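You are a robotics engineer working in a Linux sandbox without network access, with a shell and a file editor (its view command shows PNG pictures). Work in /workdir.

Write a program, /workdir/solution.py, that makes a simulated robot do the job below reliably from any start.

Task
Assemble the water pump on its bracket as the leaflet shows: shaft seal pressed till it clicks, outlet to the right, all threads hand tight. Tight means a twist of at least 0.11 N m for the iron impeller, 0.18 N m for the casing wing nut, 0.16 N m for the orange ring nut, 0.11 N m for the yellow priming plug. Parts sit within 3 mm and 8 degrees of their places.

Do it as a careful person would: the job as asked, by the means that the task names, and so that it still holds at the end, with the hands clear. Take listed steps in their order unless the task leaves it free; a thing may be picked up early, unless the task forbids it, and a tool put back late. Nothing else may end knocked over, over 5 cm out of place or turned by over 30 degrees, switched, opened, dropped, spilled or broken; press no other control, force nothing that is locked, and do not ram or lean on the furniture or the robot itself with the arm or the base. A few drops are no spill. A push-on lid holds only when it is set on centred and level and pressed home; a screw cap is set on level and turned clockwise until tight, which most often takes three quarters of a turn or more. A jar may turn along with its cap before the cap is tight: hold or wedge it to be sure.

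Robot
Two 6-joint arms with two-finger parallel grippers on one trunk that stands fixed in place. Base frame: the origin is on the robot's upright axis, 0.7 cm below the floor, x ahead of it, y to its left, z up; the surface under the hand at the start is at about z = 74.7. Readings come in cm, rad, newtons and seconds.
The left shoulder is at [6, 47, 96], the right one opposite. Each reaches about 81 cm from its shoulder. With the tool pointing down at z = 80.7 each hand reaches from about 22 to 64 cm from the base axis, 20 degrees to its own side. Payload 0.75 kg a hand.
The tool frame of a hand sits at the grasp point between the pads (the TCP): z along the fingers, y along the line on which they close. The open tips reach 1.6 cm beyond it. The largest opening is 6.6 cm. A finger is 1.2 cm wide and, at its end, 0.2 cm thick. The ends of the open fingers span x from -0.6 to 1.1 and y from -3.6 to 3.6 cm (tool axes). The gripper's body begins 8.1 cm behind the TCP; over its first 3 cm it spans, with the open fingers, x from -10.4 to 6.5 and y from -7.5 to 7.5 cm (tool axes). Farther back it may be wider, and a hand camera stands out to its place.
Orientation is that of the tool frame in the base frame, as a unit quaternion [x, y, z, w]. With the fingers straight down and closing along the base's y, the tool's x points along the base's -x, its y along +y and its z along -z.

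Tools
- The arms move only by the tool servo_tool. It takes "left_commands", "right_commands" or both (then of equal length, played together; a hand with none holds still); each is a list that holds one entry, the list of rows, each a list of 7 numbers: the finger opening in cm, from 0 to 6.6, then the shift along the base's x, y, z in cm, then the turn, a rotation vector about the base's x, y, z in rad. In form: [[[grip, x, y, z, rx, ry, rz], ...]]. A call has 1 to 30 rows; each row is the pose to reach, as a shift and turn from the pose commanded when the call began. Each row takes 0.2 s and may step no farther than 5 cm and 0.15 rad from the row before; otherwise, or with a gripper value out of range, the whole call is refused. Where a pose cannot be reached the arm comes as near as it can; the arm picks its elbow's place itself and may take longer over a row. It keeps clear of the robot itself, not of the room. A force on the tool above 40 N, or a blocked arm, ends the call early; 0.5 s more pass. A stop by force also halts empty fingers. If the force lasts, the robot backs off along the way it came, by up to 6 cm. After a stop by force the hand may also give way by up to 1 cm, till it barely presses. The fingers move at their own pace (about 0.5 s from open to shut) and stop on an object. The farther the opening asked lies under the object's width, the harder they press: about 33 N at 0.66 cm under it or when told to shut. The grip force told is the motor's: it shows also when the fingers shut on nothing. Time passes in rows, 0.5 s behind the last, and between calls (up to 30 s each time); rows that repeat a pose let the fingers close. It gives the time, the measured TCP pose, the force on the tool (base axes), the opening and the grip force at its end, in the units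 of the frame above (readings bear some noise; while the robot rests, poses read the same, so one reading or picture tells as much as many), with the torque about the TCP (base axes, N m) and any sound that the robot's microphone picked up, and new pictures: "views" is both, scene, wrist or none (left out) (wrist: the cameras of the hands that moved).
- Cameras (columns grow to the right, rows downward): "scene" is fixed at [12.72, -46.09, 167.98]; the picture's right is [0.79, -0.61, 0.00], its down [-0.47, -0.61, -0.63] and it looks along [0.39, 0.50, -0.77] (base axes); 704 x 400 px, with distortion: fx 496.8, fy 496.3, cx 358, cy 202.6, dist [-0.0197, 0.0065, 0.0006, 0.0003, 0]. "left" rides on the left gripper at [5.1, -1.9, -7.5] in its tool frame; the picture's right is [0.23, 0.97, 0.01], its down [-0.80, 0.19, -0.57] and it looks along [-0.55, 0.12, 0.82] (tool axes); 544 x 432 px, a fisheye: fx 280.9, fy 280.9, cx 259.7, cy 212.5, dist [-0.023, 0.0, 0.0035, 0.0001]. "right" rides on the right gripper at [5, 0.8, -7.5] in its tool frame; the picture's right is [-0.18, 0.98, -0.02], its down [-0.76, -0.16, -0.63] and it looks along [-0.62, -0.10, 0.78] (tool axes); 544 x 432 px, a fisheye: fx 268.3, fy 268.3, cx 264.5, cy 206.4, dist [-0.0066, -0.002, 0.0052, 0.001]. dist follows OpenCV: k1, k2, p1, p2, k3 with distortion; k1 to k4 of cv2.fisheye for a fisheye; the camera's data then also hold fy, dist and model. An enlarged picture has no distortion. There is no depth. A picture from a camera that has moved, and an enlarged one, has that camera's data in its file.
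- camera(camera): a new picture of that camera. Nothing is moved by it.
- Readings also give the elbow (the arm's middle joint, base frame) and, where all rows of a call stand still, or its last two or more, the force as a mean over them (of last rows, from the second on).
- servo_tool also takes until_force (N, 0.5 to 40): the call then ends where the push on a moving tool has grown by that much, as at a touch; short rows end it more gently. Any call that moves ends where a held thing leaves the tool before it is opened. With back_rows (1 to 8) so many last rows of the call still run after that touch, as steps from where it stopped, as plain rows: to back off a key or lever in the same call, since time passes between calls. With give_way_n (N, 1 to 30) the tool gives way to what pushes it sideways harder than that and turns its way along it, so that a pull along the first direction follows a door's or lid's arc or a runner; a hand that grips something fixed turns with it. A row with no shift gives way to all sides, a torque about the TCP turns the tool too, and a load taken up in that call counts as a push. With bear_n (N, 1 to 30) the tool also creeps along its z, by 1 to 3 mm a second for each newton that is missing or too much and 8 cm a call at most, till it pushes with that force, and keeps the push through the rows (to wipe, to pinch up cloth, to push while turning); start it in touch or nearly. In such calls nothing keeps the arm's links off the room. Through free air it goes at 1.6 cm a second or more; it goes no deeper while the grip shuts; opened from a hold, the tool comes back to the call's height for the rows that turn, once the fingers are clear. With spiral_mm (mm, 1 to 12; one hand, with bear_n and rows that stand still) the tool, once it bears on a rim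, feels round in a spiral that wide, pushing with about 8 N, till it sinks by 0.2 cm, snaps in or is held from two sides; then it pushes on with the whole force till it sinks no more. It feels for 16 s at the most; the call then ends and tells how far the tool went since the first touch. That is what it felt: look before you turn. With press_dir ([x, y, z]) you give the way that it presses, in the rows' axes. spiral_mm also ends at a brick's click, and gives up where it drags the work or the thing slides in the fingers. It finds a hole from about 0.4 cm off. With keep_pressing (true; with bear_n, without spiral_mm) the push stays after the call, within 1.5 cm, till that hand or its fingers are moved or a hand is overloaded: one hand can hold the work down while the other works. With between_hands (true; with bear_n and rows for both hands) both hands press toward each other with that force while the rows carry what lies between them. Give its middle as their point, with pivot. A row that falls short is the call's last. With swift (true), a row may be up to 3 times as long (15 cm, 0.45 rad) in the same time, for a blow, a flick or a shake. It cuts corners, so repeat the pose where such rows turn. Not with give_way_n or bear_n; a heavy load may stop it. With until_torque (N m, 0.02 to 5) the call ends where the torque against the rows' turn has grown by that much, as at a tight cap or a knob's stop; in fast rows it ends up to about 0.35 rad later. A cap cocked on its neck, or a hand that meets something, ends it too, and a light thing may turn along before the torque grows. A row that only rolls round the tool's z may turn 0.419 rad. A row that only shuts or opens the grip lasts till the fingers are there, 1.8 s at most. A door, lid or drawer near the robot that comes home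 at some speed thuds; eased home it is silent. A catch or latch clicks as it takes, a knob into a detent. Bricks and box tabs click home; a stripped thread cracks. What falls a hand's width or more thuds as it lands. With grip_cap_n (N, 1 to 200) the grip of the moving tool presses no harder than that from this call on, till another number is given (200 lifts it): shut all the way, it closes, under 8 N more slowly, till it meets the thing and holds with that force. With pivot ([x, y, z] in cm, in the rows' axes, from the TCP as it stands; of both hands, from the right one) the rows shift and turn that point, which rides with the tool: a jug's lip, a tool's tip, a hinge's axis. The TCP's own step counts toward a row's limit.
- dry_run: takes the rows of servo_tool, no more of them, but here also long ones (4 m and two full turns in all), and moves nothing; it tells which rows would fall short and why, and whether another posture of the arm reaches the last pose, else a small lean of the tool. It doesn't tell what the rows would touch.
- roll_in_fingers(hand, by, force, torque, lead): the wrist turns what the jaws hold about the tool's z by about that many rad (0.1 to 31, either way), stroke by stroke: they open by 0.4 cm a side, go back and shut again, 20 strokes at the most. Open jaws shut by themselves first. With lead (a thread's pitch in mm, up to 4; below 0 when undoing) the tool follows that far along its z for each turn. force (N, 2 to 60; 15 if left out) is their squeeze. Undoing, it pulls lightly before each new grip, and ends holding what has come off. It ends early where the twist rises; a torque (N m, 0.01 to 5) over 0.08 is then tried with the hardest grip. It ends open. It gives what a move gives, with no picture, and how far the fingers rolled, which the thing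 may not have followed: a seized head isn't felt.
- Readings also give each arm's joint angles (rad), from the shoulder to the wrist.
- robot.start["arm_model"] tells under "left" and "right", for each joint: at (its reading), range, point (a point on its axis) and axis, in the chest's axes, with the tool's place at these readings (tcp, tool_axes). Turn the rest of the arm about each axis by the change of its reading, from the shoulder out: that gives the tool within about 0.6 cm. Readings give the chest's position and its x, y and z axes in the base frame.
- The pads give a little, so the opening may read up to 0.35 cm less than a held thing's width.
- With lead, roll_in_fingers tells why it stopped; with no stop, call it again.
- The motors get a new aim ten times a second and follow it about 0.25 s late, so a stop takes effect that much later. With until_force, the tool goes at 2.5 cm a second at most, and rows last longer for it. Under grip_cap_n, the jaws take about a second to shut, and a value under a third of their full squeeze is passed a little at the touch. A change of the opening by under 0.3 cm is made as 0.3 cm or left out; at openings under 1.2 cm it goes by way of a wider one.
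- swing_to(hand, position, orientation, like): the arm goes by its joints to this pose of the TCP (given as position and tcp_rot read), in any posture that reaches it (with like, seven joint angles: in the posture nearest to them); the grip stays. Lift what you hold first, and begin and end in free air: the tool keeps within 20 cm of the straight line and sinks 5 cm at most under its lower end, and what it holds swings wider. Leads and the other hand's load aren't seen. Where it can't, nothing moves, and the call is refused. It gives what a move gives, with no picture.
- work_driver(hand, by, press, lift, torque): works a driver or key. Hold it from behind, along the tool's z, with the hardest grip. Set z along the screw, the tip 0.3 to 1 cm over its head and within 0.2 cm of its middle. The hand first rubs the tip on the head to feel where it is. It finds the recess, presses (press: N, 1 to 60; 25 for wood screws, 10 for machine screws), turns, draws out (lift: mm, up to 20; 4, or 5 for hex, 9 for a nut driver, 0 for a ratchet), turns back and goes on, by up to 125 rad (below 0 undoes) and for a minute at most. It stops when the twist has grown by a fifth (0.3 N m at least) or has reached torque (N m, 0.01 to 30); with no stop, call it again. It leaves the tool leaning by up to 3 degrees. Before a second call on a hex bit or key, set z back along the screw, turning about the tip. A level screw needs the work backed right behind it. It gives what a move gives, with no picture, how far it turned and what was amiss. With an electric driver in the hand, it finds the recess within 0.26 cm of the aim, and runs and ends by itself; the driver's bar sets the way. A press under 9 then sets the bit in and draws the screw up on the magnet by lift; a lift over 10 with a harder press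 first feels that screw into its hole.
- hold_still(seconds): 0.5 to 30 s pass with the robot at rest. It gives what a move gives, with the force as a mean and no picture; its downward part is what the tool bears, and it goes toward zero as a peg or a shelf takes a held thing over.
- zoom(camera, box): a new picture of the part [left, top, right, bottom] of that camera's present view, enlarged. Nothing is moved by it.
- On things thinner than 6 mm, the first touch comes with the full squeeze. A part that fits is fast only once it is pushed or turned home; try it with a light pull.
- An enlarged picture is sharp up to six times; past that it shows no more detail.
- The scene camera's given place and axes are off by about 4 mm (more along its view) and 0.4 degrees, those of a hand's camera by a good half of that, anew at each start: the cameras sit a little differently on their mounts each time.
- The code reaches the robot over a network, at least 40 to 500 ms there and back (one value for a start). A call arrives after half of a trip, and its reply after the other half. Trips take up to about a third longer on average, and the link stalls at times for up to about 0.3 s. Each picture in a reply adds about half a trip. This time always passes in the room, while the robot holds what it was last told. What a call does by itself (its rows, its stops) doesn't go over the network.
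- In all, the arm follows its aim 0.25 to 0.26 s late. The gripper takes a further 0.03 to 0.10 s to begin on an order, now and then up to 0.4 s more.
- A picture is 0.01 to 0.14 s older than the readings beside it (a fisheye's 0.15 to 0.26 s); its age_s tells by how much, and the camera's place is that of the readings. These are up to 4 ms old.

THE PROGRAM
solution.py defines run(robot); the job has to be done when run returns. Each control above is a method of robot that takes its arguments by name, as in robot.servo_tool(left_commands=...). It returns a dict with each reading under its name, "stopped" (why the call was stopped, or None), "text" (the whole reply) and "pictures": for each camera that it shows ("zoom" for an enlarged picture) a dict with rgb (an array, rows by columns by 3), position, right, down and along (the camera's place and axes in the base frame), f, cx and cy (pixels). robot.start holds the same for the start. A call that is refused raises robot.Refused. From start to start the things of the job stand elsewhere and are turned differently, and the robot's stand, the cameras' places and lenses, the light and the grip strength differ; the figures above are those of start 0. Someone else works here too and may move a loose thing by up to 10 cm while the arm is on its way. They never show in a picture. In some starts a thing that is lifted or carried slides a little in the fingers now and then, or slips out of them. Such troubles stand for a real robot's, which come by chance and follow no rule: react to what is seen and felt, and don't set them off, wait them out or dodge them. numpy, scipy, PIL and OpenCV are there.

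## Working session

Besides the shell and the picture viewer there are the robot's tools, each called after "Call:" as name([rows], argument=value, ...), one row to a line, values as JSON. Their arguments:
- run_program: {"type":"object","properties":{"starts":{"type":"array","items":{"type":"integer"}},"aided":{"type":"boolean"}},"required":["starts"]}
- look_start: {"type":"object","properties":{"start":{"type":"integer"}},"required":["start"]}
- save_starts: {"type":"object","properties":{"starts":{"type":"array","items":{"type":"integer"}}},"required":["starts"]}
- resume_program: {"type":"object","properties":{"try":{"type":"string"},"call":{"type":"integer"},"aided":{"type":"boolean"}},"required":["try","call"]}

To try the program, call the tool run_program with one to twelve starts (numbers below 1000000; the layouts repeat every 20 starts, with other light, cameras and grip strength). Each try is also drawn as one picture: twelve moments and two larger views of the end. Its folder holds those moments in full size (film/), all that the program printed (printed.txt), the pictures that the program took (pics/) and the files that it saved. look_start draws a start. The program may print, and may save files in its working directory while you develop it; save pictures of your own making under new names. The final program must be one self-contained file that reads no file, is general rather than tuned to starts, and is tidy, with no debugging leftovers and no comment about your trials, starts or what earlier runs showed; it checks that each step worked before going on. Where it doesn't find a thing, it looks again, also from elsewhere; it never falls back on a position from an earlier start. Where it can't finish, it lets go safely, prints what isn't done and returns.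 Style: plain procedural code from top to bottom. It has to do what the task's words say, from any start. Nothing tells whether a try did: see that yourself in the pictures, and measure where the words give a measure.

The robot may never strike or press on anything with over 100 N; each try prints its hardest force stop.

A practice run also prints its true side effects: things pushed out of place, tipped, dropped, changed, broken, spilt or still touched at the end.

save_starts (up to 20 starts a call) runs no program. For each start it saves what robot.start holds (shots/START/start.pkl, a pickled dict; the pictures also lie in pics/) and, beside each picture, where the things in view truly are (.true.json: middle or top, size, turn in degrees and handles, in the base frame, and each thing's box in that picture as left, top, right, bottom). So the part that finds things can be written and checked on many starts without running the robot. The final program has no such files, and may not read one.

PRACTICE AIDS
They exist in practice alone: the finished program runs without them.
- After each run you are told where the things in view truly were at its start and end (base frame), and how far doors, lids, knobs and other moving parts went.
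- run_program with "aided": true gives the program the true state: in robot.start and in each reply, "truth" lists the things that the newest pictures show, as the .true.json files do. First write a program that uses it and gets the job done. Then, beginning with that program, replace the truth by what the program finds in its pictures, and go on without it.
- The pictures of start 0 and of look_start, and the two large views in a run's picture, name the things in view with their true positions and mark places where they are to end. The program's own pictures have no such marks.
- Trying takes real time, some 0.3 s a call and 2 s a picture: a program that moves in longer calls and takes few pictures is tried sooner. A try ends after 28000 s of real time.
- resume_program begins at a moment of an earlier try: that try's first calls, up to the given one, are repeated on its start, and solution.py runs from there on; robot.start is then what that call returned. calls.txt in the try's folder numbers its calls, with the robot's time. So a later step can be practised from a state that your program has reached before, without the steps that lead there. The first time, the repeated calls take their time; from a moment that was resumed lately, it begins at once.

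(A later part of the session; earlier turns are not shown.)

Call:
run_program(starts=[260,261,262,264,265,267,268,269,273,277], aided=true)

```text
start 260: the program ran to its end; ended at 3437 s after 2144 calls; force stops 0; side effects: none; picture: runs/029_start260/film.png
truly, at the start (base frame, cm): brass shim middle [49.9, -13.3, 76.5], turned -85.0 degrees; cream diffuser middle [32.5, 10.5, 77.1], turned -14.0 degrees; red neck ring middle [24.3, 22.1, 75.0]; large casing gasket middle [59.7, -16.6, 76.6], turned -84.0 degrees; blue pump casing middle [57.8, 22.4, 78.0], turned -81.0 degrees; check valve middle [66.8, -36.0, 75.8], turned 68.0 degrees; grey hose tail middle [55.2, 40.3, 76.9], turned -66.0 degrees; green plug washer middle [46.4, -20.4, 75.8], turned -61.0 degrees; shaft seal middle [61.8, -25.5, 76.2], turned 6.0 degrees; iron impeller middle [42.5, 22.3, 76.0], turned -14.0 degrees; casing wing nut middle [36.0, -6.1, 75.4], turned 39.0 degrees; casing wing nut middle [38.0, -1.1, 75.4], turned 82.0 degrees; casing wing nut middle [37.4, -15.2, 75.4], turned 139.0 degrees; orange ring nut middle [39.5, 36.5, 75.7], turned 112.0 degrees; yellow priming plug middle [73.9, -21.5, 75.8], turned -130.0 degrees; dowel sleeve middle [41.2, -54.9, 75.5], turned -58.0 degrees
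truly, at the end (base frame, cm): cream diffuser middle [48.5, 1.9, 80.4], turned 54.0 degrees; red neck ring middle [48.6, 2.1, 81.4]; large casing gasket middle [48.6, 2.0, 78.0], turned -90.0 degrees; blue pump casing middle [48.7, 0.7, 81.5], turned -82.0 degrees; grey hose tail middle [48.6, 1.9, 87.2], turned -161.0 degrees; green plug washer middle [49.4, -4.2, 82.5], turned -28.0 degrees; iron impeller middle [48.5, 2.0, 80.5], turned -150.0 degrees; casing wing nut middle [47.7, 7.6, 83.2], turned 57.0 degrees; casing wing nut middle [44.1, -1.5, 83.2], turned 26.0 degrees; casing wing nut middle [53.8, -0.1, 83.2], turned -164.0 degrees; orange ring nut middle [48.5, 1.9, 84.8], turned 81.0 degrees; yellow priming plug middle [49.4, -4.3, 83.1], turned 112.0 degrees; rubber grommet middle [39.0, 59.5, 76.5], turned -108.0 degrees; dowel sleeve middle [41.2, -54.9, 75.5], turned -58.0 degrees; rubber grommet middle [29.1, 63.6, 76.5], turned -96.0 degrees; rubber intake sleeve middle [45.5, -41.7, 76.1], turned -30.0 degrees
The pump is assembled.
real 4664 cpu 195 pics 316 mem 451

start 261: the program ran to its end; ended at 5540 s after 3031 calls; force stops 0; side effects: none; picture: runs/029_start261/film.png
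truly, at the start (base frame, cm): brass shim middle [49.8, -7.7, 74.9], turned -104.0 degrees; cream diffuser middle [63.1, 4.4, 76.3], turned 68.0 degrees; red neck ring middle [37.5, 43.7, 74.1]; large casing gasket middle [57.9, -12.2, 75.7], turned -92.0 degrees; blue pump casing middle [40.6, 30.1, 77.2], turned -32.0 degrees; check valve middle [70.8, -23.0, 74.9], turned 115.0 degrees; grey hose tail middle [61.9, 46.5, 76.0], turned -78.0 degrees; green plug washer middle [44.4, -13.3, 74.9], turned -91.0 degrees; shaft seal middle [37.4, -25.1, 74.4], turned 33.0 degrees; iron impeller middle [33.3, 15.8, 75.1], turned 90.0 degrees; casing wing nut middle [31.6, 3.4, 74.6], turned -93.0 degrees; casing wing nut middle [53.9, 1.0, 75.1], turned -48.0 degrees; casing wing nut middle [54.4, -27.1, 74.6], turned -163.0 degrees; orange ring nut middle [64.9, 27.5, 74.9], turned 127.0 degrees; yellow priming plug middle [34.4, -17.1, 74.9], turned -62.0 degrees; yellow tee spanner middle [46.2, -31.2, 79.2], turned -6.0 degrees
truly, at the end (base frame, cm): brass shim middle [49.8, -7.7, 74.9], turned -104.0 degrees; cream diffuser middle [50.4, 8.1, 79.6], turned 32.0 degrees; large casing gasket middle [50.4, 8.1, 77.2], turned -113.0 degrees; blue pump casing middle [50.2, 6.8, 80.7], turned -96.0 degrees; check valve middle [70.8, -23.0, 74.9], turned 115.0 degrees; grey hose tail middle [61.9, 46.5, 76.0], turned -78.0 degrees; casing wing nut middle [55.0, 4.7, 82.4], turned 87.0 degrees; casing wing nut middle [51.0, 13.9, 82.4], turned 8.0 degrees; casing wing nut middle [45.1, 5.8, 82.4], turned 85.0 degrees; orange ring nut middle [64.9, 27.5, 74.9], turned 127.0 degrees; yellow priming plug middle [34.4, -17.1, 74.9], turned -62.0 degrees; dowel sleeve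 middle [32.0, -44.5, 74.6], turned -64.0 degrees; dowel sleeve middle [38.3, -51.5, 74.6], turned -81.0 degrees; yellow tee spanner middle [46.2, -31.2, 79.2], turned -6.0 degrees; rubber intake sleeve middle [36.3, -32.3, 75.0], turned -66.0 degrees; finned cylinder head middle [46.0, -43.5, 75.0], turned -135.0 degrees
skipped shim
Not mounted: washer, plug, valve, hose tail, ring nut
real 6575 cpu 439 pics 667 mem 377

start 262: the program ran to its end; ended at 3308 s after 2052 calls; force stops 0; side effects: none; picture: runs/029_start262/film.png
truly, at the start (base frame, cm): brass shim middle [49.1, -24.9, 75.4], turned -90.0 degrees; cream diffuser middle [37.1, -5.7, 76.0], turned -147.0 degrees; red neck ring middle [45.8, 14.6, 73.8]; large casing gasket middle [58.7, -28.6, 75.5], turned -96.0 degrees; blue pump casing middle [62.1, 6.1, 76.9], turned -91.0 degrees; check valve middle [34.2, -24.5, 74.6], turned 8.0 degrees; grey hose tail middle [50.2, 4.7, 75.7], turned 58.0 degrees; green plug washer middle [43.5, -27.5, 74.6], turned -59.0 degrees; shaft seal middle [72.3, -39.0, 74.1], turned 171.0 degrees; iron impeller middle [67.4, 19.2, 74.8], turned -81.0 degrees; casing wing nut middle [37.1, 5.8, 74.3], turned -21.0 degrees; casing wing nut middle [29.5, -40.9, 74.3], turned -7.0 degrees; casing wing nut middle [43.7, -15.8, 74.4], turned 75.0 degrees; orange ring nut middle [45.6, 36.9, 74.6], turned 33.0 degrees; yellow priming plug middle [63.8, -18.3, 74.6], turned 150.0 degrees; yellow tee spanner middle [47.4, -47.7, 78.7], turned -6.0 degrees
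truly, at the end (base frame, cm): brass shim middle [51.2, -8.4, 78.0], turned -80.0 degrees; cream diffuser middle [51.2, -8.4, 79.3], turned -93.0 degrees; red neck ring middle [51.1, -8.4, 80.3]; large casing gasket middle [51.2, -8.4, 76.9], turned -71.0 degrees; blue pump casing middle [51.1, -9.7, 80.4], turned -96.0 degrees; check valve middle [51.3, -8.4, 84.2], turned 110.0 degrees; grey hose tail middle [51.3, -8.4, 86.2], turned 83.0 degrees; green plug washer middle [50.7, -14.7, 81.5], turned -153.0 degrees; iron impeller middle [51.2, -8.4, 79.5], turned -77.0 degrees; casing wing nut middle [55.9, -11.7, 82.1], turned 70.0 degrees; casing wing nut middle [51.8, -2.7, 82.1], turned 47.0 degrees; casing wing nut middle [46.0, -10.8, 82.1], turned 27.0 degrees; orange ring nut middle [51.3, -8.4, 83.8], turned 113.0 degrees; yellow priming plug middle [50.6, -14.7, 82.0], turned 137.0 degrees; yellow tee spanner middle [47.4, -47.7, 78.7], turned -6.0 degrees; rubber intake sleeve middle [39.8, -47.3, 74.9], turned -66.0 degrees
The pump is assembled.
real 4491 cpu 212 pics 303 mem 412

start 264: the program ran to its end; ended at 3001 s after 2041 calls; force stops 1, the hardest at 40 N; side effects: none; picture: runs/029_start264/film.png
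truly, at the start (base frame, cm): brass shim middle [45.4, -22.2, 74.6], turned -91.0 degrees; cream diffuser middle [38.5, 9.4, 76.1], turned 92.0 degrees; red neck ring middle [29.5, 33.2, 73.8]; large casing gasket middle [59.0, -24.9, 75.5], turned -88.0 degrees; blue pump casing middle [60.7, 12.1, 77.0], turned -91.0 degrees; check valve middle [64.0, -12.0, 74.6], turned 92.0 degrees; grey hose tail middle [29.8, 15.8, 75.8], turned -16.0 degrees; green plug washer middle [44.7, -29.7, 74.6], turned -103.0 degrees; shaft seal middle [62.6, -41.1, 74.1], turned -105.0 degrees; iron impeller middle [70.9, 34.8, 74.8], turned 4.0 degrees; casing wing nut middle [56.6, -37.0, 74.3], turned 128.0 degrees; casing wing nut middle [38.9, -5.3, 74.3], turned -138.0 degrees; casing wing nut middle [29.1, -39.2, 74.3], turned -23.0 degrees; orange ring nut middle [46.2, 28.6, 74.6], turned 178.0 degrees; yellow priming plug middle [43.9, -9.0, 75.2], turned -19.0 degrees; yellow tee spanner middle [50.8, -44.7, 79.0], turned 0.0 degrees
truly, at the end (base frame, cm): brass shim middle [50.9, -5.2, 78.2], turned -119.0 degrees; cream diffuser middle [51.0, -5.2, 79.4], turned 92.0 degrees; large casing gasket middle [51.0, -5.2, 77.0], turned -134.0 degrees; blue pump casing middle [50.9, -6.5, 80.6], turned -90.0 degrees; check valve middle [50.9, -5.2, 84.5], turned 107.0 degrees; grey hose tail middle [50.9, -5.2, 86.7], turned -16.0 degrees; green plug washer middle [50.8, -11.8, 81.7], turned -109.0 degrees; shaft seal middle [51.0, -5.2, 77.5], turned -13.0 degrees; iron impeller middle [51.0, -5.2, 79.6], turned 7.0 degrees; casing wing nut middle [45.8, -8.1, 82.4], turned -33.0 degrees; casing wing nut middle [51.0, 0.7, 82.4], turned 126.0 degrees; casing wing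 nut middle [56.1, -8.2, 82.4], turned -165.0 degrees; orange ring nut middle [50.9, -5.2, 84.1], turned -54.0 degrees; yellow priming plug middle [50.9, -11.8, 82.3], turned 17.0 degrees; yellow tee spanner middle [50.8, -44.7, 79.0], turned 0.0 degrees; rubber intake sleeve middle [37.1, -55.7, 74.8], turned -112.0 degrees
The pump is assembled.
real 4438 cpu 211 pics 305 mem 392

start 265: the program ran to its end; ended at 2538 s after 1638 calls; force stops 1, the hardest at 40 N; side effects: none; picture: runs/029_start265/film.png
truly, at the start (base frame, cm): brass shim middle [51.7, -24.3, 74.2], turned -88.0 degrees; cream diffuser middle [33.6, 28.3, 75.6], turned 178.0 degrees; red neck ring middle [63.8, -12.7, 73.5]; large casing gasket middle [60.0, -26.7, 75.1], turned -84.0 degrees; blue pump casing middle [45.9, 5.1, 76.5], turned -42.0 degrees; check valve middle [37.2, -11.4, 74.3], turned -145.0 degrees; grey hose tail middle [43.9, 20.4, 75.3], turned 86.0 degrees; green plug washer middle [48.5, -33.9, 74.2], turned -98.0 degrees; shaft seal middle [68.7, -41.8, 73.8], turned -81.0 degrees; iron impeller middle [60.8, 27.9, 74.5], turned -176.0 degrees; casing wing nut middle [29.8, -13.1, 73.9], turned -50.0 degrees; casing wing nut middle [68.9, -29.7, 73.9], turned 66.0 degrees; casing wing nut middle [46.2, -26.0, 74.9], turned 15.0 degrees; orange ring nut middle [36.9, -3.5, 74.2], turned 85.0 degrees; yellow priming plug middle [58.8, -17.0, 74.3], turned 77.0 degrees; yellow tee spanner middle [52.9, -47.6, 78.4], turned 6.0 degrees
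truly, at the end (base frame, cm): brass shim middle [48.8, -8.3, 77.6], turned -67.0 degrees; red neck ring middle [48.8, -8.4, 79.8]; large casing gasket middle [48.8, -8.3, 76.5], turned -152.0 degrees; blue pump casing middle [48.9, -9.5, 79.9], turned -84.0 degrees; check valve middle [48.8, -8.3, 83.6], turned -47.0 degrees; grey hose tail middle [48.8, -8.3, 85.5], turned 2.0 degrees; green plug washer middle [49.5, -14.5, 80.9], turned -18.0 degrees; shaft seal middle [48.8, -8.3, 76.9], turned -29.0 degrees; iron impeller middle [48.8, -8.3, 78.9], turned -111.0 degrees; casing wing nut middle [48.2, -2.7, 81.5], turned 168.0 degrees; casing wing nut middle [53.9, -10.5, 81.6], turned 19.0 degrees; casing wing nut middle [44.3, -11.6, 81.5], turned -71.0 degrees; orange ring nut middle [48.8, -8.3, 83.2], turned -108.0 degrees; yellow priming plug middle [49.4, -14.4, 81.4], turned -96.0 degrees; rubber intake sleeve middle [40.8, -52.3, 74.5], turned -116.0 degrees; yellow tee spanner middle [52.9, -47.6, 78.4], turned 6.0 degrees
The pump is assembled.
real 3824 cpu 176 pics 257 mem 390

start 267: the program ran to its end; ended at 3169 s after 2144 calls; force stops 1, the hardest at 40 N; side effects: none; picture: runs/029_start267/film.png
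truly, at the start (base frame, cm): brass shim middle [41.5, -14.4, 74.4], turned -95.0 degrees; cream diffuser middle [43.5, 19.5, 75.7], turned 90.0 degrees; red neck ring middle [52.0, 33.5, 73.6]; large casing gasket middle [54.4, -21.2, 75.2], turned -99.0 degrees; blue pump casing middle [57.0, 14.5, 76.6], turned -87.0 degrees; check valve middle [26.0, -9.0, 74.4], turned -6.0 degrees; grey hose tail middle [36.5, 33.0, 75.5], turned -32.0 degrees; green plug washer middle [44.4, -25.8, 74.4], turned -90.0 degrees; shaft seal middle [55.6, -36.9, 73.9], turned 159.0 degrees; iron impeller middle [59.8, 27.4, 74.6], turned -135.0 degrees; casing wing nut middle [36.4, -7.3, 74.1], turned -103.0 degrees; casing wing nut middle [31.0, -27.2, 74.1], turned 109.0 degrees; casing wing nut middle [31.8, 0.2, 74.1], turned 139.0 degrees; orange ring nut middle [27.7, 8.1, 74.4], turned -166.0 degrees; yellow priming plug middle [42.2, -4.6, 75.0], turned -175.0 degrees; yellow tee spanner middle [42.3, -39.6, 78.5], turned -9.0 degrees
truly, at the end (base frame, cm): cream diffuser middle [48.2, -0.5, 78.9], turned -7.0 degrees; red neck ring middle [48.3, -0.4, 79.9]; large casing gasket middle [48.2, -0.5, 76.6], turned -45.0 degrees; blue pump casing middle [48.0, -1.8, 80.0], turned -99.0 degrees; grey hose tail middle [48.2, -0.5, 85.6], turned 21.0 degrees; green plug washer middle [47.2, -6.6, 81.1], turned -72.0 degrees; casing wing nut middle [43.1, -2.6, 81.7], turned -113.0 degrees; casing wing nut middle [52.6, -4.0, 81.7], turned -161.0 degrees; casing wing nut middle [49.1, 5.0, 81.6], turned 35.0 degrees; orange ring nut middle [48.2, -0.6, 83.3], turned 178.0 degrees; yellow priming plug middle [47.2, -6.6, 81.6], turned -36.0 degrees; yellow tee spanner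 middle [42.3, -39.6, 78.5], turned -9.0 degrees; dowel sleeve middle [31.1, -45.7, 74.1], turned -139.0 degrees; rubber intake sleeve middle [27.2, -40.1, 74.7], turned -132.0 degrees; finned cylinder head middle [39.2, -52.2, 74.5], turned -112.0 degrees; dowel sleeve middle [32.8, -59.6, 74.1], turned -142.0 degrees
The pump is assembled.
real 4992 cpu 224 pics 314 mem 404

start 268: the program ran to its end; ended at 3682 s after 2206 calls; force stops 0; side effects: none; picture: runs/029_start268/film.png
truly, at the start (base frame, cm): brass shim middle [43.8, -16.6, 75.4], turned -111.0 degrees; cream diffuser middle [50.5, 16.1, 76.9], turned 54.0 degrees; red neck ring middle [66.6, 30.6, 74.6]; large casing gasket middle [60.1, -20.3, 76.3], turned -97.0 degrees; blue pump casing middle [65.3, 14.5, 77.7], turned -95.0 degrees; check valve middle [43.0, -22.3, 76.4], turned 57.0 degrees; grey hose tail middle [56.1, 39.9, 76.6], turned 9.0 degrees; green plug washer middle [49.3, -19.4, 76.2], turned -104.0 degrees; shaft seal middle [72.7, -25.9, 74.9], turned -62.0 degrees; iron impeller middle [38.9, 27.6, 75.6], turned 34.0 degrees; casing wing nut middle [61.3, -6.3, 75.1], turned 179.0 degrees; casing wing nut middle [40.6, -0.5, 75.1], turned 9.0 degrees; casing wing nut middle [29.4, -3.6, 75.1], turned 46.0 degrees; orange ring nut middle [33.1, 15.8, 75.4], turned 145.0 degrees; yellow priming plug middle [41.1, -9.7, 75.4], turned -27.0 degrees; yellow tee spanner middle [48.1, -39.8, 79.7], turned -6.0 degrees
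truly, at the end (base frame, cm): brass shim middle [52.5, -0.6, 78.9], turned -66.0 degrees; cream diffuser middle [52.4, -0.6, 80.2], turned 124.0 degrees; red neck ring middle [52.4, -0.5, 81.2]; large casing gasket middle [52.4, -0.6, 77.8], turned -119.0 degrees; blue pump casing middle [52.3, -1.9, 81.3], turned -96.0 degrees; check valve middle [52.4, -0.6, 85.2], turned 6.0 degrees; grey hose tail middle [52.3, -0.6, 87.2], turned -87.0 degrees; green plug washer middle [51.7, -7.0, 82.4], turned -105.0 degrees; shaft seal middle [52.4, -0.6, 78.2], turned -8.0 degrees; iron impeller middle [52.4, -0.6, 80.3], turned 42.0 degrees; casing wing nut middle [57.1, -4.0, 83.1], turned 131.0 degrees; casing wing nut middle [53.0, 5.2, 83.1], turned 153.0 degrees; casing wing nut middle [47.1, -2.9, 83.1], turned 49.0 degrees; orange ring nut middle [52.4, -0.6, 84.7], turned -105.0 degrees; yellow priming plug middle [51.7, -7.0, 82.9], turned 146.0 degrees; rubber intake sleeve middle [33.5, -44.6, 75.6], turned -40.0 degrees
The pump is assembled.
real 5192 cpu 202 pics 324 mem 413

start 269: the program ran to its end; ended at 3563 s after 2051 calls; force stops 2, the hardest at 40 N; side effects: none; picture: runs/029_start269/film.png
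truly, at the start (base frame, cm): brass shim middle [43.5, -20.6, 75.5], turned -92.0 degrees; cream diffuser middle [62.1, -8.6, 76.9], turned -178.0 degrees; red neck ring middle [50.0, -15.0, 74.7]; large casing gasket middle [55.6, -25.0, 76.3], turned -102.0 degrees; blue pump casing middle [65.0, 15.5, 77.7], turned -99.0 degrees; check valve middle [33.4, 1.2, 75.5], turned 122.0 degrees; grey hose tail middle [70.5, 31.6, 76.6], turned -30.0 degrees; green plug washer middle [47.2, -27.7, 75.5], turned -114.0 degrees; shaft seal middle [68.1, -33.7, 75.0], turned -151.0 degrees; iron impeller middle [50.1, 27.7, 75.7], turned 131.0 degrees; casing wing nut middle [48.1, 3.2, 75.7], turned 166.0 degrees; casing wing nut middle [40.4, -16.8, 76.1], turned -137.0 degrees; casing wing nut middle [39.1, -35.4, 75.2], turned 13.0 degrees; orange ring nut middle [30.6, 17.3, 75.5], turned 32.0 degrees; yellow priming plug middle [40.4, -25.9, 76.4], turned -45.0 degrees; yellow tee spanner middle [44.9, -43.2, 79.7], turned -9.0 degrees
truly, at the end (base frame, cm): brass shim middle [50.7, -4.2, 78.8], turned -40.0 degrees; cream diffuser middle [50.8, -4.2, 80.0], turned -158.0 degrees; red neck ring middle [50.7, -4.3, 81.0]; large casing gasket middle [50.7, -4.1, 77.7], turned -114.0 degrees; blue pump casing middle [50.6, -5.4, 81.1], turned -99.0 degrees; check valve middle [50.7, -4.3, 84.8], turned 132.0 degrees; grey hose tail middle [50.7, -4.3, 86.8], turned -98.0 degrees; green plug washer middle [49.8, -10.3, 82.2], turned -91.0 degrees; shaft seal middle [50.7, -4.2, 78.2], turned -145.0 degrees; iron impeller middle [50.7, -4.2, 80.2], turned -6.0 degrees; casing wing nut middle [45.5, -6.2, 82.8], turned -75.0 degrees; casing wing nut middle [51.6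, 1.4, 82.8], turned 59.0 degrees; casing wing nut middle [55.1, -7.7, 82.8], turned 15.0 degrees; orange ring nut middle [50.7, -4.2, 84.4], turned -11.0 degrees; yellow priming plug middle [49.8, -10.3, 82.7], turned -104.0 degrees; yellow tee spanner middle [44.9, -43.2, 79.7], turned -9.0 degrees
The pump is assembled.
real 5434 cpu 203 pics 301 mem 385

start 273: the program ran to its end; ended at 5831 s after 4043 calls; force stops 2, the hardest at 40 N; side effects: none; picture: runs/029_start273/film.png
truly, at the start (base frame, cm): brass shim middle [48.3, -25.8, 74.3], turned -87.0 degrees; cream diffuser middle [42.6, 19.3, 75.7], turned -59.0 degrees; red neck ring middle [50.0, 1.4, 73.5]; large casing gasket middle [62.4, -30.1, 75.1], turned -90.0 degrees; blue pump casing middle [66.6, 3.0, 76.6], turned -109.0 degrees; check valve middle [40.7, -45.9, 74.3], turned -66.0 degrees; grey hose tail middle [49.4, 26.3, 75.4], turned -143.0 degrees; green plug washer middle [47.9, -30.1, 74.3], turned -104.0 degrees; shaft seal middle [70.3, -45.4, 73.8], turned 125.0 degrees; iron impeller middle [40.8, 5.5, 74.5], turned 19.0 degrees; casing wing nut middle [47.1, -37.4, 74.9], turned 25.0 degrees; casing wing nut middle [31.9, -20.8, 74.0], turned -28.0 degrees; casing wing nut middle [39.5, -28.5, 74.0], turned -133.0 degrees; orange ring nut middle [75.6, 30.8, 74.3], turned -170.0 degrees; yellow priming plug middle [42.7, -19.4, 74.3], turned -158.0 degrees; yellow tee spanner middle [51.6, -49.4, 78.7], turned -6.0 degrees
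truly, at the end (base frame, cm): cream diffuser middle [33.6, -0.6, 75.7], turned 36.0 degrees; red neck ring middle [55.3, -10.8, 79.3]; large casing gasket middle [53.6, -10.9, 77.3], turned -73.0 degrees; blue pump casing middle [30.4, 11.0, 76.6], turned -31.0 degrees; check valve middle [40.7, -45.9, 74.3], turned -66.0 degrees; grey hose tail middle [49.4, 26.3, 75.4], turned -143.0 degrees; green plug washer middle [47.9, -30.1, 74.3], turned -104.0 degrees; iron impeller middle [55.4, -10.0, 79.2], turned -144.0 degrees; casing wing nut middle [47.1, -37.4, 74.9], turned 25.0 degrees; casing wing nut middle [30.9, -20.5, 74.0], turned -33.0 degrees; casing wing nut middle [39.5, -28.5, 74.0], turned -133.0 degrees; orange ring nut middle [75.6, 30.8, 74.3], turned -170.0 degrees; yellow priming plug middle [42.7, -19.4, 74.3], turned -158.0 degrees; rubber intake sleeve middle [38.5, -55.2, 74.5], turned -76.0 degrees; yellow tee spanner middle [51.6, -49.4, 78.7], turned -6.0 degrees; dowel sleeve middle [34.8, -60.0, 74.0], turned -144.0 degrees
skipped gasket
skipped diffuser
Not mounted: casing, wing nut 1, wing nut 2, wing nut 3, washer, plug, valve, hose tail, ring nut
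real 8040 cpu 638 pics 563 mem 330

start 277: the program ran to its end; ended at 3950 s after 2388 calls; force stops 4, the hardest at 55 N; side effects: wp gasket was dropped, not set down; picture: runs/029_start277/film.png
truly, at the start (base frame, cm): brass shim middle [46.1, -17.5, 75.6], turned -93.0 degrees; cream diffuser middle [32.9, 5.2, 77.0], turned 131.0 degrees; red neck ring middle [43.0, 42.8, 74.9]; large casing gasket middle [59.4, -23.1, 76.5], turned -96.0 degrees; blue pump casing middle [61.7, 20.6, 77.9], turned 21.0 degrees; check valve middle [60.9, -40.8, 75.7], turned -3.0 degrees; grey hose tail middle [73.1, 31.3, 76.7], turned -5.0 degrees; green plug washer middle [43.6, -21.7, 75.6], turned -95.0 degrees; shaft seal middle [71.9, -40.2, 75.2], turned -166.0 degrees; iron impeller middle [58.3, 36.9, 75.9], turned 167.0 degrees; casing wing nut middle [65.0, -8.5, 75.3], turned -16.0 degrees; casing wing nut middle [36.8, -4.5, 75.3], turned 128.0 degrees; casing wing nut middle [41.1, -7.1, 75.3], turned 70.0 degrees; orange ring nut middle [47.5, 22.0, 75.6], turned 177.0 degrees; yellow priming plug middle [63.0, 0.7, 75.7], turned -115.0 degrees
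truly, at the end (base frame, cm): cream diffuser middle [52.4, -2.7, 80.2], turned 122.0 degrees; large casing gasket middle [52.5, -2.7, 77.9], turned -135.0 degrees; blue pump casing middle [52.2, -4.0, 81.3], turned -97.0 degrees; check valve middle [52.4, -2.7, 85.0], turned 94.0 degrees; grey hose tail middle [52.4, -2.8, 87.0], turned -27.0 degrees; green plug washer middle [51.7, -8.8, 82.4], turned -59.0 degrees; iron impeller middle [52.4, -2.7, 80.4], turned -121.0 degrees; casing wing nut middle [47.3, -5.0, 83.0], turned -56.0 degrees; casing wing nut middle [57.0, -6.1, 83.0], turned -134.0 degrees; casing wing nut middle [53.1, 2.9, 83.0], turned -103.0 degrees; orange ring nut middle [52.4, -2.7, 84.6], turned -82.0 degrees; yellow priming plug middle [51.7, -8.9, 82.9], turned -89.0 degrees; yellow tee spanner middle [48.0, -42.0, 79.9], turned -6.0 degrees; dowel sleeve middle [37.2, -50.5, 75.4], turned -100.0 degrees; dowel sleeve middle [35.5, -54.5, 75.4], turned -132.0 degrees; rubber intake sleeve middle [41.4, -46.0, 75.9], turned -134.0 degrees
skipped shim
The pump is assembled.
real 5697 cpu 214 pics 362 mem 381
```

```bash
cd /workdir/dev && for s in 260 261 262 264 265 267 268 269 273 277; do ./lg "029:$s" 'SETBACK|!!|Error' 2>/dev/null | grep -v "snap\|torque grew\|click" | cut -c1-110 | head -32; done
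```

```text
== 029_start260
290 SETBACK the impeller is not where it was 
1466 !! right hand (row 1: the arm is stretched; short by .0 cm and .087 rad)
== 029_start261
342 SETBACK no hand can look there 
344 SETBACK the seal is not where it was 
588 SETBACK no hand can look there 
725 SETBACK no hand can look there 
884 SETBACK the shim is not to be seen 
1071 SETBACK the shim is not to be seen 
1223 SETBACK the shim is not to be seen 
1223 SETBACK SKIPPED shim
2320 SETBACK the washer is not seen in the fingers 
2653 SETBACK the washer does not go on 
2695 !! (left hand): the held thing left the tool
2696 SETBACK the washer is not seen in the fingers 
2879 SETBACK the washer is not to be seen 
3026 SETBACK no hand can look there 
== 029_start262
530 !! (right hand): the held thing left the tool
530 SETBACK the gasket has slipped out 
== 029_start264
275 !! (right hand): F 40 N 
394 !! (right hand): the held thing left the tool
394 SETBACK the right arm has not got to its goal: (right hand): the held thing left the tool
774 !! (left hand): the held thing left the tool
796 SETBACK the neck ring does not sit in its place 
1576 SETBACK the plug is not where it was 
== 029_start265
== 029_start267
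647 SETBACK the neck ring is not seen in the fingers 
== 029_start268
647 !! (left hand): the held thing left the tool
1485 !! right hand (row 1: the arm can't take that pose from this posture; short by 
1793 SETBACK the plug is not where it was 
== 029_start269
514 SETBACK the gasket does not come up 
541 SETBACK the fingers have missed the gasket 
593 !! (right hand): F 40 N 
== 029_start273
487 SETBACK the gasket has slipped out 
543 !! (right hand): F 40 N 
543 SETBACK the right arm has not got to its goal: (right hand): F 40 N 
721 !! (right hand): F 40 N 
721 SETBACK the right arm has not got to its goal: (right hand): F 40 N 
866 SETBACK the gasket is not to be seen 
1003 SETBACK the gasket is not to be seen 
1140 SETBACK the gasket is not to be seen 
1140 SETBACK SKIPPED gasket
1465 SETBACK the diffuser does not go on 
1781 SETBACK the diffuser does not go on 
2145 SETBACK the diffuser does not go on 
2480 SETBACK the diffuser does not go on 
2782 SETBACK the diffuser does not go on 
3079 SETBACK the diffuser does not go on 
3079 SETBACK SKIPPED diffuser
3153 SETBACK the neck ring does not sit in its place 
3672 !! (right hand): the held thing left the tool
3674 SETBACK the casing is not seen in the fingers 
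4020 SETBACK the casing does not go on 
== 029_start277
221 !! (left hand): F 40 N 
334 SETBACK the shim is not seen in the fingers 
404 SETBACK the shim is not seen in the fingers 
438 !! (right hand): the held thing left the tool
438 SETBACK the right arm has not got to its goal: (right hand): the held thing left the tool
484 !! heard: thud | (right hand): the held thing left the tool
484 SETBACK the right arm has not got to its goal: (right hand): the held thing left the tool
561 SETBACK the shim is not seen in the fingers 
616 !! (right hand): F 40 N 
619 SETBACK the shim is not seen in the fingers 
619 SETBACK SKIPPED shim
620 !! (right hand): F 40 N 
905 SETBACK the right arm has not got to its goal: (right hand): the held thing left the tool
```

```bash
cd /workdir/dev && ./lg 029:261 . 0-330 130 | head -50; cat src/35_find.py
```

```text
== 029_start261
144 left reg [.1 -.04 -.01 -.06 0 -.03] [-.1 .1]
144 right reg [-.16 .07 .01 .06 0 .03] [-.1 .1]
148 inspect casing [39.35 31. .15] tilt .16 .19
151 inspect diffuser [63.04 4.89 .17] tilt .53 .18
155 inspect gasket [57.98 -11.79 1.96] tilt .57 .11
159 inspect impeller [33.2 16.08 .02] tilt .04 .14
162 inspect ring nut [64.62 27.99 .29] tilt .26 .19
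165 inspect neck ring [37.16 43.94 0 ] tilt .18 -.01
168 inspect hose tail [61.38 47.04 .28] tilt .22 .14
172 inspect valve [71.04 -22.52 .04] tilt .07 .11
175 inspect washer [44.37 -13.08 1.24] tilt .20 .12
178 inspect seal [37.59 -24.81 .04] tilt .89 .09
181 inspect plug [51.15 -6.13 -.18] tilt 63.06 -.09
184 inspect plug [50 -7.47 1.35] tilt 172.74 .14
188 inspect shim [72.95 59.83 .56] tilt 42.74 -.53
191 inspect shim [73.03 59.83 .46] tilt 43.33 -.51
194 inspect shim [76.69 58.75 .42] tilt 28.52 -.53
198 inspect wing nut 1 [53.84 1.32 .73] tilt .54 .21
201 inspect wing nut 2 [31.58 3.55 .09] tilt .72 .21
204 inspect wing nut 3 [54.71 -26.63 .18] tilt .42 .21
204 STATE shim find_again


# ---------------------------------------------------------------- finding things on the bench

CELL = 0.15
MAP_X, MAP_Y = 18 + CELL * np.arange(468), -66 + CELL * np.arange(852)


# per kind: its colour as tone() gives it, its circles as radius and height, and the tilts at which it can lie (degrees)
LOOKS = {
    "bracket": ((0, 0, 0), [(5.5, 3.2), (4.2, 3.5)], [], 0.5),
    "casing": ((-0.3, 0.38, -0.37), [(4.9, 3.7), (1.58, 6.73)], [30, 100, 150], 0.55),
    "diffuser": ((0.01, -0.02, 0.22), [(4.1, 3.1), (1.19, 4.97)], [20, 90, 147], 0.5),
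    "gasket": ((0.05, -0.06, -0.55), [(4.6, 0.2), (5.2, 0.2)], [8], 0.55),
    "impeller": ((0.02, 0.02, -0.47), [(3.35, 0.3), (0.88, 2.5)], [15, 155], 0.57),
    "ring nut": ((0.27, -0.29, -0.05), [(2.55, 2), (1.27, 2.1)], [180, 15, 90], 0.55),
    "neck ring": ((0.38, -0.08, -0.27), [(1.6, 0.55), (2.22, 0.55)], [15], 0.6),
    "hose tail": ((-0.01, 0.04, -0.16), [(1.97, 0.3), (0.85, 4.38), (1.15, 4.3)], [180, 20, 100], 0.6),
    "valve": ((0.05, -0.05, -0.67), [(1.98, 1), (0.75, 2.2)], [180, 20, 50, 135], 0.6),
    "washer": ((-0.18, -0.26, 0.08), [(0.68, 0.2), (1.1, 0.2)], [25], 0.6),
    "seal": ((0.05, -0.03, -0.68), [(1.22, 1.16), (0.62, 1.16)], [180, 25, 90], 0.58),
    "plug": ((0.12, -0.51, -0.02), [(1.1, 1.1)], [90, 63, 120, 180], 0.4),
    "shim": ((0.11, -0.34, 0), [(1.115, 0.15), (0.615, 0.15)], [25], 0.56),
    "wing nut": ((0.09, -0.2, -0.42), [(0.6, 0.8), (0.315, 0.87)], [180, 36, 98, 118], 0.43),
}


def tone(view, rgb):
    """Red and blue against green, and brightness, as logarithms and against the colour of the bracket."""
    paler = rgb + np.float32(8) + np.float32(0.2) * rgb.max(-1, keepdims=True, initial=0)
    return np.log(paler) @ np.float32([[1, 0, 0], [-1, -1, 1], [0, 1, 0]]) - ARM[view["camera"]]["cast"]


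def laid_flat(view):
    """The picture laid onto the bench and weighted: its edges' direction (two channels) and strength, its tone, and 1."""
    if "flat" in view:
        return view["flat"]
    ground = np.stack(np.broadcast_arrays(MAP_X[1::3, None], MAP_Y[1::3], ROOM["bench"]), -1)
    eye = view["pose"][:3, 3]
    free = in_sight(ground.reshape(-1, 3) + unit(eye - ground).reshape(-1, 3) * 1.8, eye, assembly()).reshape(ground.shape[:2])
    coarse = np.dstack([project(view, ground), free * np.clip(2.5 * unit(eye - ground)[..., 2] - 1.05, 0, 1)])
    columns, rows, steep = cv2.split(cv2.resize(coarse.astype(np.float32), None, fx=3, fy=3))
    flat, colour = (cv2.remap(image, columns, rows, cv2.INTER_LINEAR, borderMode=cv2.BORDER_REPLICATE)
                    for image in (softened(dict(view)), tone(view, view["rgb"])))
    dx, dy = cv2.Scharr(flat, -1, 0, 1) / 32, cv2.Scharr(flat, -1, 1, 0) / 32
    even, odd = (cv2.transform(term, np.ones((1, 3))) for term in (dx * dx - dy * dy, 2 * dx * dy))
    power = np.hypot(even, odd) + 0.05 ** 2
    weight = 100 * cv2.remap(ARM[view["camera"]]["clear"], columns, rows, cv2.INTER_NEAREST) * steep
    channels = cv2.merge([even / power, odd / power, 1 - 0.05 ** 2 / power, *cv2.split(colour), np.ones_like(power)])
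    left, top, width, height = cv2.boundingRect((weight > 0).astype(np.uint8))
    flat = np.clip(np.round(channels * weight[..., None]), -127, 127)[top:top + height + 1, left:left + width + 1]
    return view.setdefault("flat", (flat.astype(np.int8), (left, top)))


def layer_of(views, height):
    """The mean of the views' channels, each moved to where it shows things of that height over the bench."""
    total = np.zeros((len(MAP_X), len(MAP_Y), 7), np.int16)
    for view in views:
        channels, corner = laid_flat(view)
        eye = view["pose"][:3, 3] - [MAP_X[0], MAP_Y[0], ROOM["bench"]]
        share = height / eye[2]
        if share < 0.7:
            warp = np.c_[np.eye(2) * (1 - share), np.multiply(corner, 1 - share) + share * eye[1::-1] / CELL]
            total += cv2.warpAffine(channels.astype(np.int16), warp, total.shape[1::-1])
    return np.moveaxis(total / (total[..., 6:] + np.float32(20)), 2, 0).astype(np.float16)


def smoothed(channel, width):
    return cv2.GaussianBlur(channel.astype(np.float32), (0, 0), width / CELL)


def roundness(layer, radius):
    """For each cell, how well the layer's edges run round it at that radius."""
    reach = int(1.1 * radius / CELL) + 3
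    x, y = np.mgrid[-reach:reach + 1, -reach:reach + 1] * CELL
    band = np.exp(-0.5 * ((np.hypot(x, y) - radius) / (0.07 + 0.015 * radius)) ** 2)
    return np.maximum(0, sum(cv2.filter2D(channel.astype(np.float32), -1, band * wave(2 * np.arctan2(y, x)) / band.sum())
                             for channel, wave in zip(layer, (np.cos, np.sin))))


def lumpiness(layer, radius):
    """For each cell, how many more edges of mixed directions the layer has within that radius than farther out."""
    inner, outer = (smoothed(layer[2], width) - np.hypot(smoothed(layer[0], width), smoothed(layer[1], width))
                    for width in (0.5 * radius, 1.2 * radius))
    return np.maximum(0, inner - outer)


def colour_misfit(kind, tones, near=False):
    """How far the tones are from the kind's own, which shows deeper in some lights, and darker close under the hand."""
    colour = np.float32(LOOKS[kind][0]) - np.float32([0, 0, near / 3])
    spread = np.float32([0.05, 0.1 if kind in ("shim", "wing nut") else 0.07, 0.2 + 0.1 * near]) + 0.15 * abs(colour)
    hue = (colour / spread)[:2]
    depth = np.clip((tones / spread)[..., :2] @ hue / (hue @ hue + 1e-6), 0.85, 1.7 + near / 2)
    misfits = ((tones - colour * depth[..., None] ** np.float32([1, 1, 0])) / spread) ** 2
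    return misfits[..., :2].sum(-1) / depth + misfits[..., 2]


def likely_places(kind, layer_at, upright, count):
    """Where the middle of a thing of the kind may be, the likeliest place first."""
    circles, shape = np.multiply(LOOKS[kind][1], ROOM["size"]), solid(kind)
    feet = np.array([0] if kind == "bracket" else [0, 0.5, 1, 1.75])
    radius = norm(shape["high"] - shape["low"]) / 3
    if upright:
        scores = [np.prod([roundness(layer_at(round(4 * (foot + z))), r) for r, z in circles], 0) ** (1 / len(circles))
                  for foot in feet]
    else:
        scores = [lumpiness(layer_at(round(4 * (foot + 0.6 * radius))), radius) for foot in feet[:3]]
    match = np.exp(-0.5 * colour_misfit(kind, np.dstack(layer_at(round(4 * circles[0, 1]) + 1)[3:6])))
    best = np.max(scores, 0) * (0.05 + smoothed(match, radius / 2)) ** (0.3 if upright else 0.8)
    cells = np.argwhere(best == ndimage.maximum_filter(best, 15))
    return [np.array([MAP_X[i], MAP_Y[j], ROOM["bench"] + feet[np.argmax([score[i, j] for score in scores])] + shape["high"][2] / 2])
            for i, j in cells[np.argsort(-best[tuple(cells.T)])[:count]]]


def views_of(point, radius, views, count=5):
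    """Cuttings around the point from the views that show it best, the best one last."""
    chosen = []
    for view in views:
        column, row = project(view, point).astype(int)
        offset = view["pose"][:3, 3] - point
        if in_picture(view, point) and ARM[view["camera"]]["clear"][row, column]:
            half = int(1.3 * radius * view["f"] / norm(offset)) + 16
            left, top = max(column - half, 0), max(row - half, 0)
            cutting = dict(view, rgb=view["rgb"][top:row + half, left:column + half], cx=view["cx"] - left, cy=view["cy"] - top)
            free = radius > 4 or in_sight(point[None], view["pose"][:3, 3], assembly())[0]
            chosen.append((free + offset[2] / norm(offset) ** 2.5, cutting))
    return [cutting for _, cutting in sorted(chosen, key=itemgetter(0))[-count:]]


def tones_at(points, views, solids):
    """The tones that the views show at those of the points which the solids leave in sight."""
    samples = [np.zeros((1, 3), np.float32)]
    for view in views:
        shown = points[in_picture(view, points)]
        shown = shown[in_sight(shown, view["pose"][:3, 3], [*solids, *hands_in(view)])]
        columns, rows = project(view, shown).round().astype(int).T
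        samples.append(tone(view, view["rgb"][rows, columns]))
    return np.vstack(samples)


def colour_of(kind, pose, views, screens=()):
    """The median tone that the views show on the solid."""
    return np.median(tones_at(skin_of(kind, pose), views, [(kind, pose), *screens]), axis=0)


def outlet_shown(pose, views, screens):
    """How many more points are blue than not where a casing at that pose has its outlet."""
    outlet = skin_of("casing", pose)[solid("casing")["skin"][:, 1] < -5.5]
    return np.sign(tones_at(outlet, views, [("casing", pose), *screens]) @ [-1, 1, 0] - 0.35).sum()


def ways_to_lie(kind, tilts, middle):
    """Poses with those tilts, in every direction that makes a difference, around the middle."""
    winged = kind in ("wing nut", "plug")
    turns = np.arange(0, np.pi, np.pi / 8) if winged else np.arange(0, 2 * np.pi, np.pi / 15) if kind == "casing" else [0]
    poses = np.vstack([
        spin(1, np.radians(tilt)) @ spin(2, turns) if tilt % 180 == 0 else
        (spin(2, np.arange(12) * np.pi / 6)[:, None] @ spin(1, np.radians(tilt)) @ spin(2, turns[::4])).reshape(-1, 4, 4)
        for tilt in tilts])
    return frame(shift=middle) @ poses @ frame(shift=-middle_of(kind, np.eye(4)))


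def recognise(kind, guesses, views, reach, screens, turn=0.2, tries=2):
    """The best pose near the guesses, and how much better than a doubtful likeness the thing there is (in shape and colour)."""
    pose, support = locate(kind, guesses, views, reach, turn, screens, tries)
    if kind == "casing":    # its three lugs fit a third of a turn off as well
        thirds = pose @ spin(2, ALL_ROUND[::8])
        pose = thirds[np.argmax(np.add([outlet_shown(third, views, screens) for third in thirds], [25, 0, 0]))]
    near = views[0].get("model") != "fisheye"
    misfit = colour_misfit(kind, colour_of(kind, pose, views, screens * near), near)
    return pose, support - LOOKS[kind][3] - 0.01 * min(misfit, 15)


def raised_edges(views):
    """Points on edges above the bench: each view's edges take the height at which the other views agree most."""
    rays = []
    for number, view in enumerate(views):
        channels, corner = laid_flat(view)
        cells = np.argwhere((channels[..., 6] > 30) & (channels[..., 2] > 0.55 * channels[..., 6]))[::2]
        eye, ground = view["pose"][:3, 3] - [MAP_X[0], MAP_Y[0], ROOM["bench"]], cells + corner[::-1]
        direction = unit(channels[tuple(cells.T)][:, :2].astype(float))
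        rays.append(np.c_[ground, (eye[:2] / CELL - ground) / eye[2], direction, np.full(len(cells), number)].astype(np.float32))
    ground, slope, direction, number = np.split(np.vstack(rays), [2, 4, 6], axis=1)
    best, heights = np.full(len(ground), 0.25), np.zeros((len(ground), 1))
    for height in np.arange(0, 12, 0.35, dtype=np.float32):
        rows, columns = np.round(ground + height * slope).clip(0, [len(MAP_X) - 1, len(MAP_Y) - 1]).astype(int).T
        even, odd, share = layer_of(views, height)[[0, 1, 6]][:, rows, columns].astype(np.float32)
        seen = 0.2 * share / (1.001 - share)
        score = ((even * direction[:, 0] + odd * direction[:, 1]) * (seen + 0.2) - 0.8) / (seen + 0.5) * (1 - 0.015 * height)
        heights[score > best] = height
        best = np.maximum(best, score)
    voxel = np.array([0.45, 0.45, 0.7])
    cells = np.round(np.c_[(ground + heights * slope) * CELL, heights + 0.1] / voxel)
    cells, votes = np.unique(np.unique(np.c_[cells, number][cells[:, 2] > 0], axis=0)[:, :3], axis=0, return_counts=True)
    return cells[votes >= 3] * voxel + [MAP_X[0], MAP_Y[0], ROOM["bench"] - 0.2]


def map_obstacles():
    """Keep what stands on the bench and is no part of the kit, as columns of points."""
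    bench, points = ROOM["bench"], ROOM["edges"]
    for kind, pose in standing():
        points = points[distance_to(kind, pose, points) > (1.5 if kind in ("bracket", "casing") else 0.9)]
    points = points[KDTree(points).query(points, 4)[0][:, -1] < 1.2]
    tall = ROOM["spots"][ROOM["spots"][:, 2] > bench + 10]
    tall = tall[KDTree(tall).query(tall, 3)[0][:, -1] < 6]
    points = np.vstack([points, *(tall + 2 * step for step in np.vstack([np.eye(3), -np.eye(3)]))])
    points = np.vstack([points[points[:, 2] > bench + drop] - drop * UP for drop in np.arange(0.5, 10, 0.7)])
    ROOM["obstacles"] = KDTree(points[norm((points - BODY["bracket"]["pose"][:3, 3])[:, :2], axis=1) > 7.5])
```

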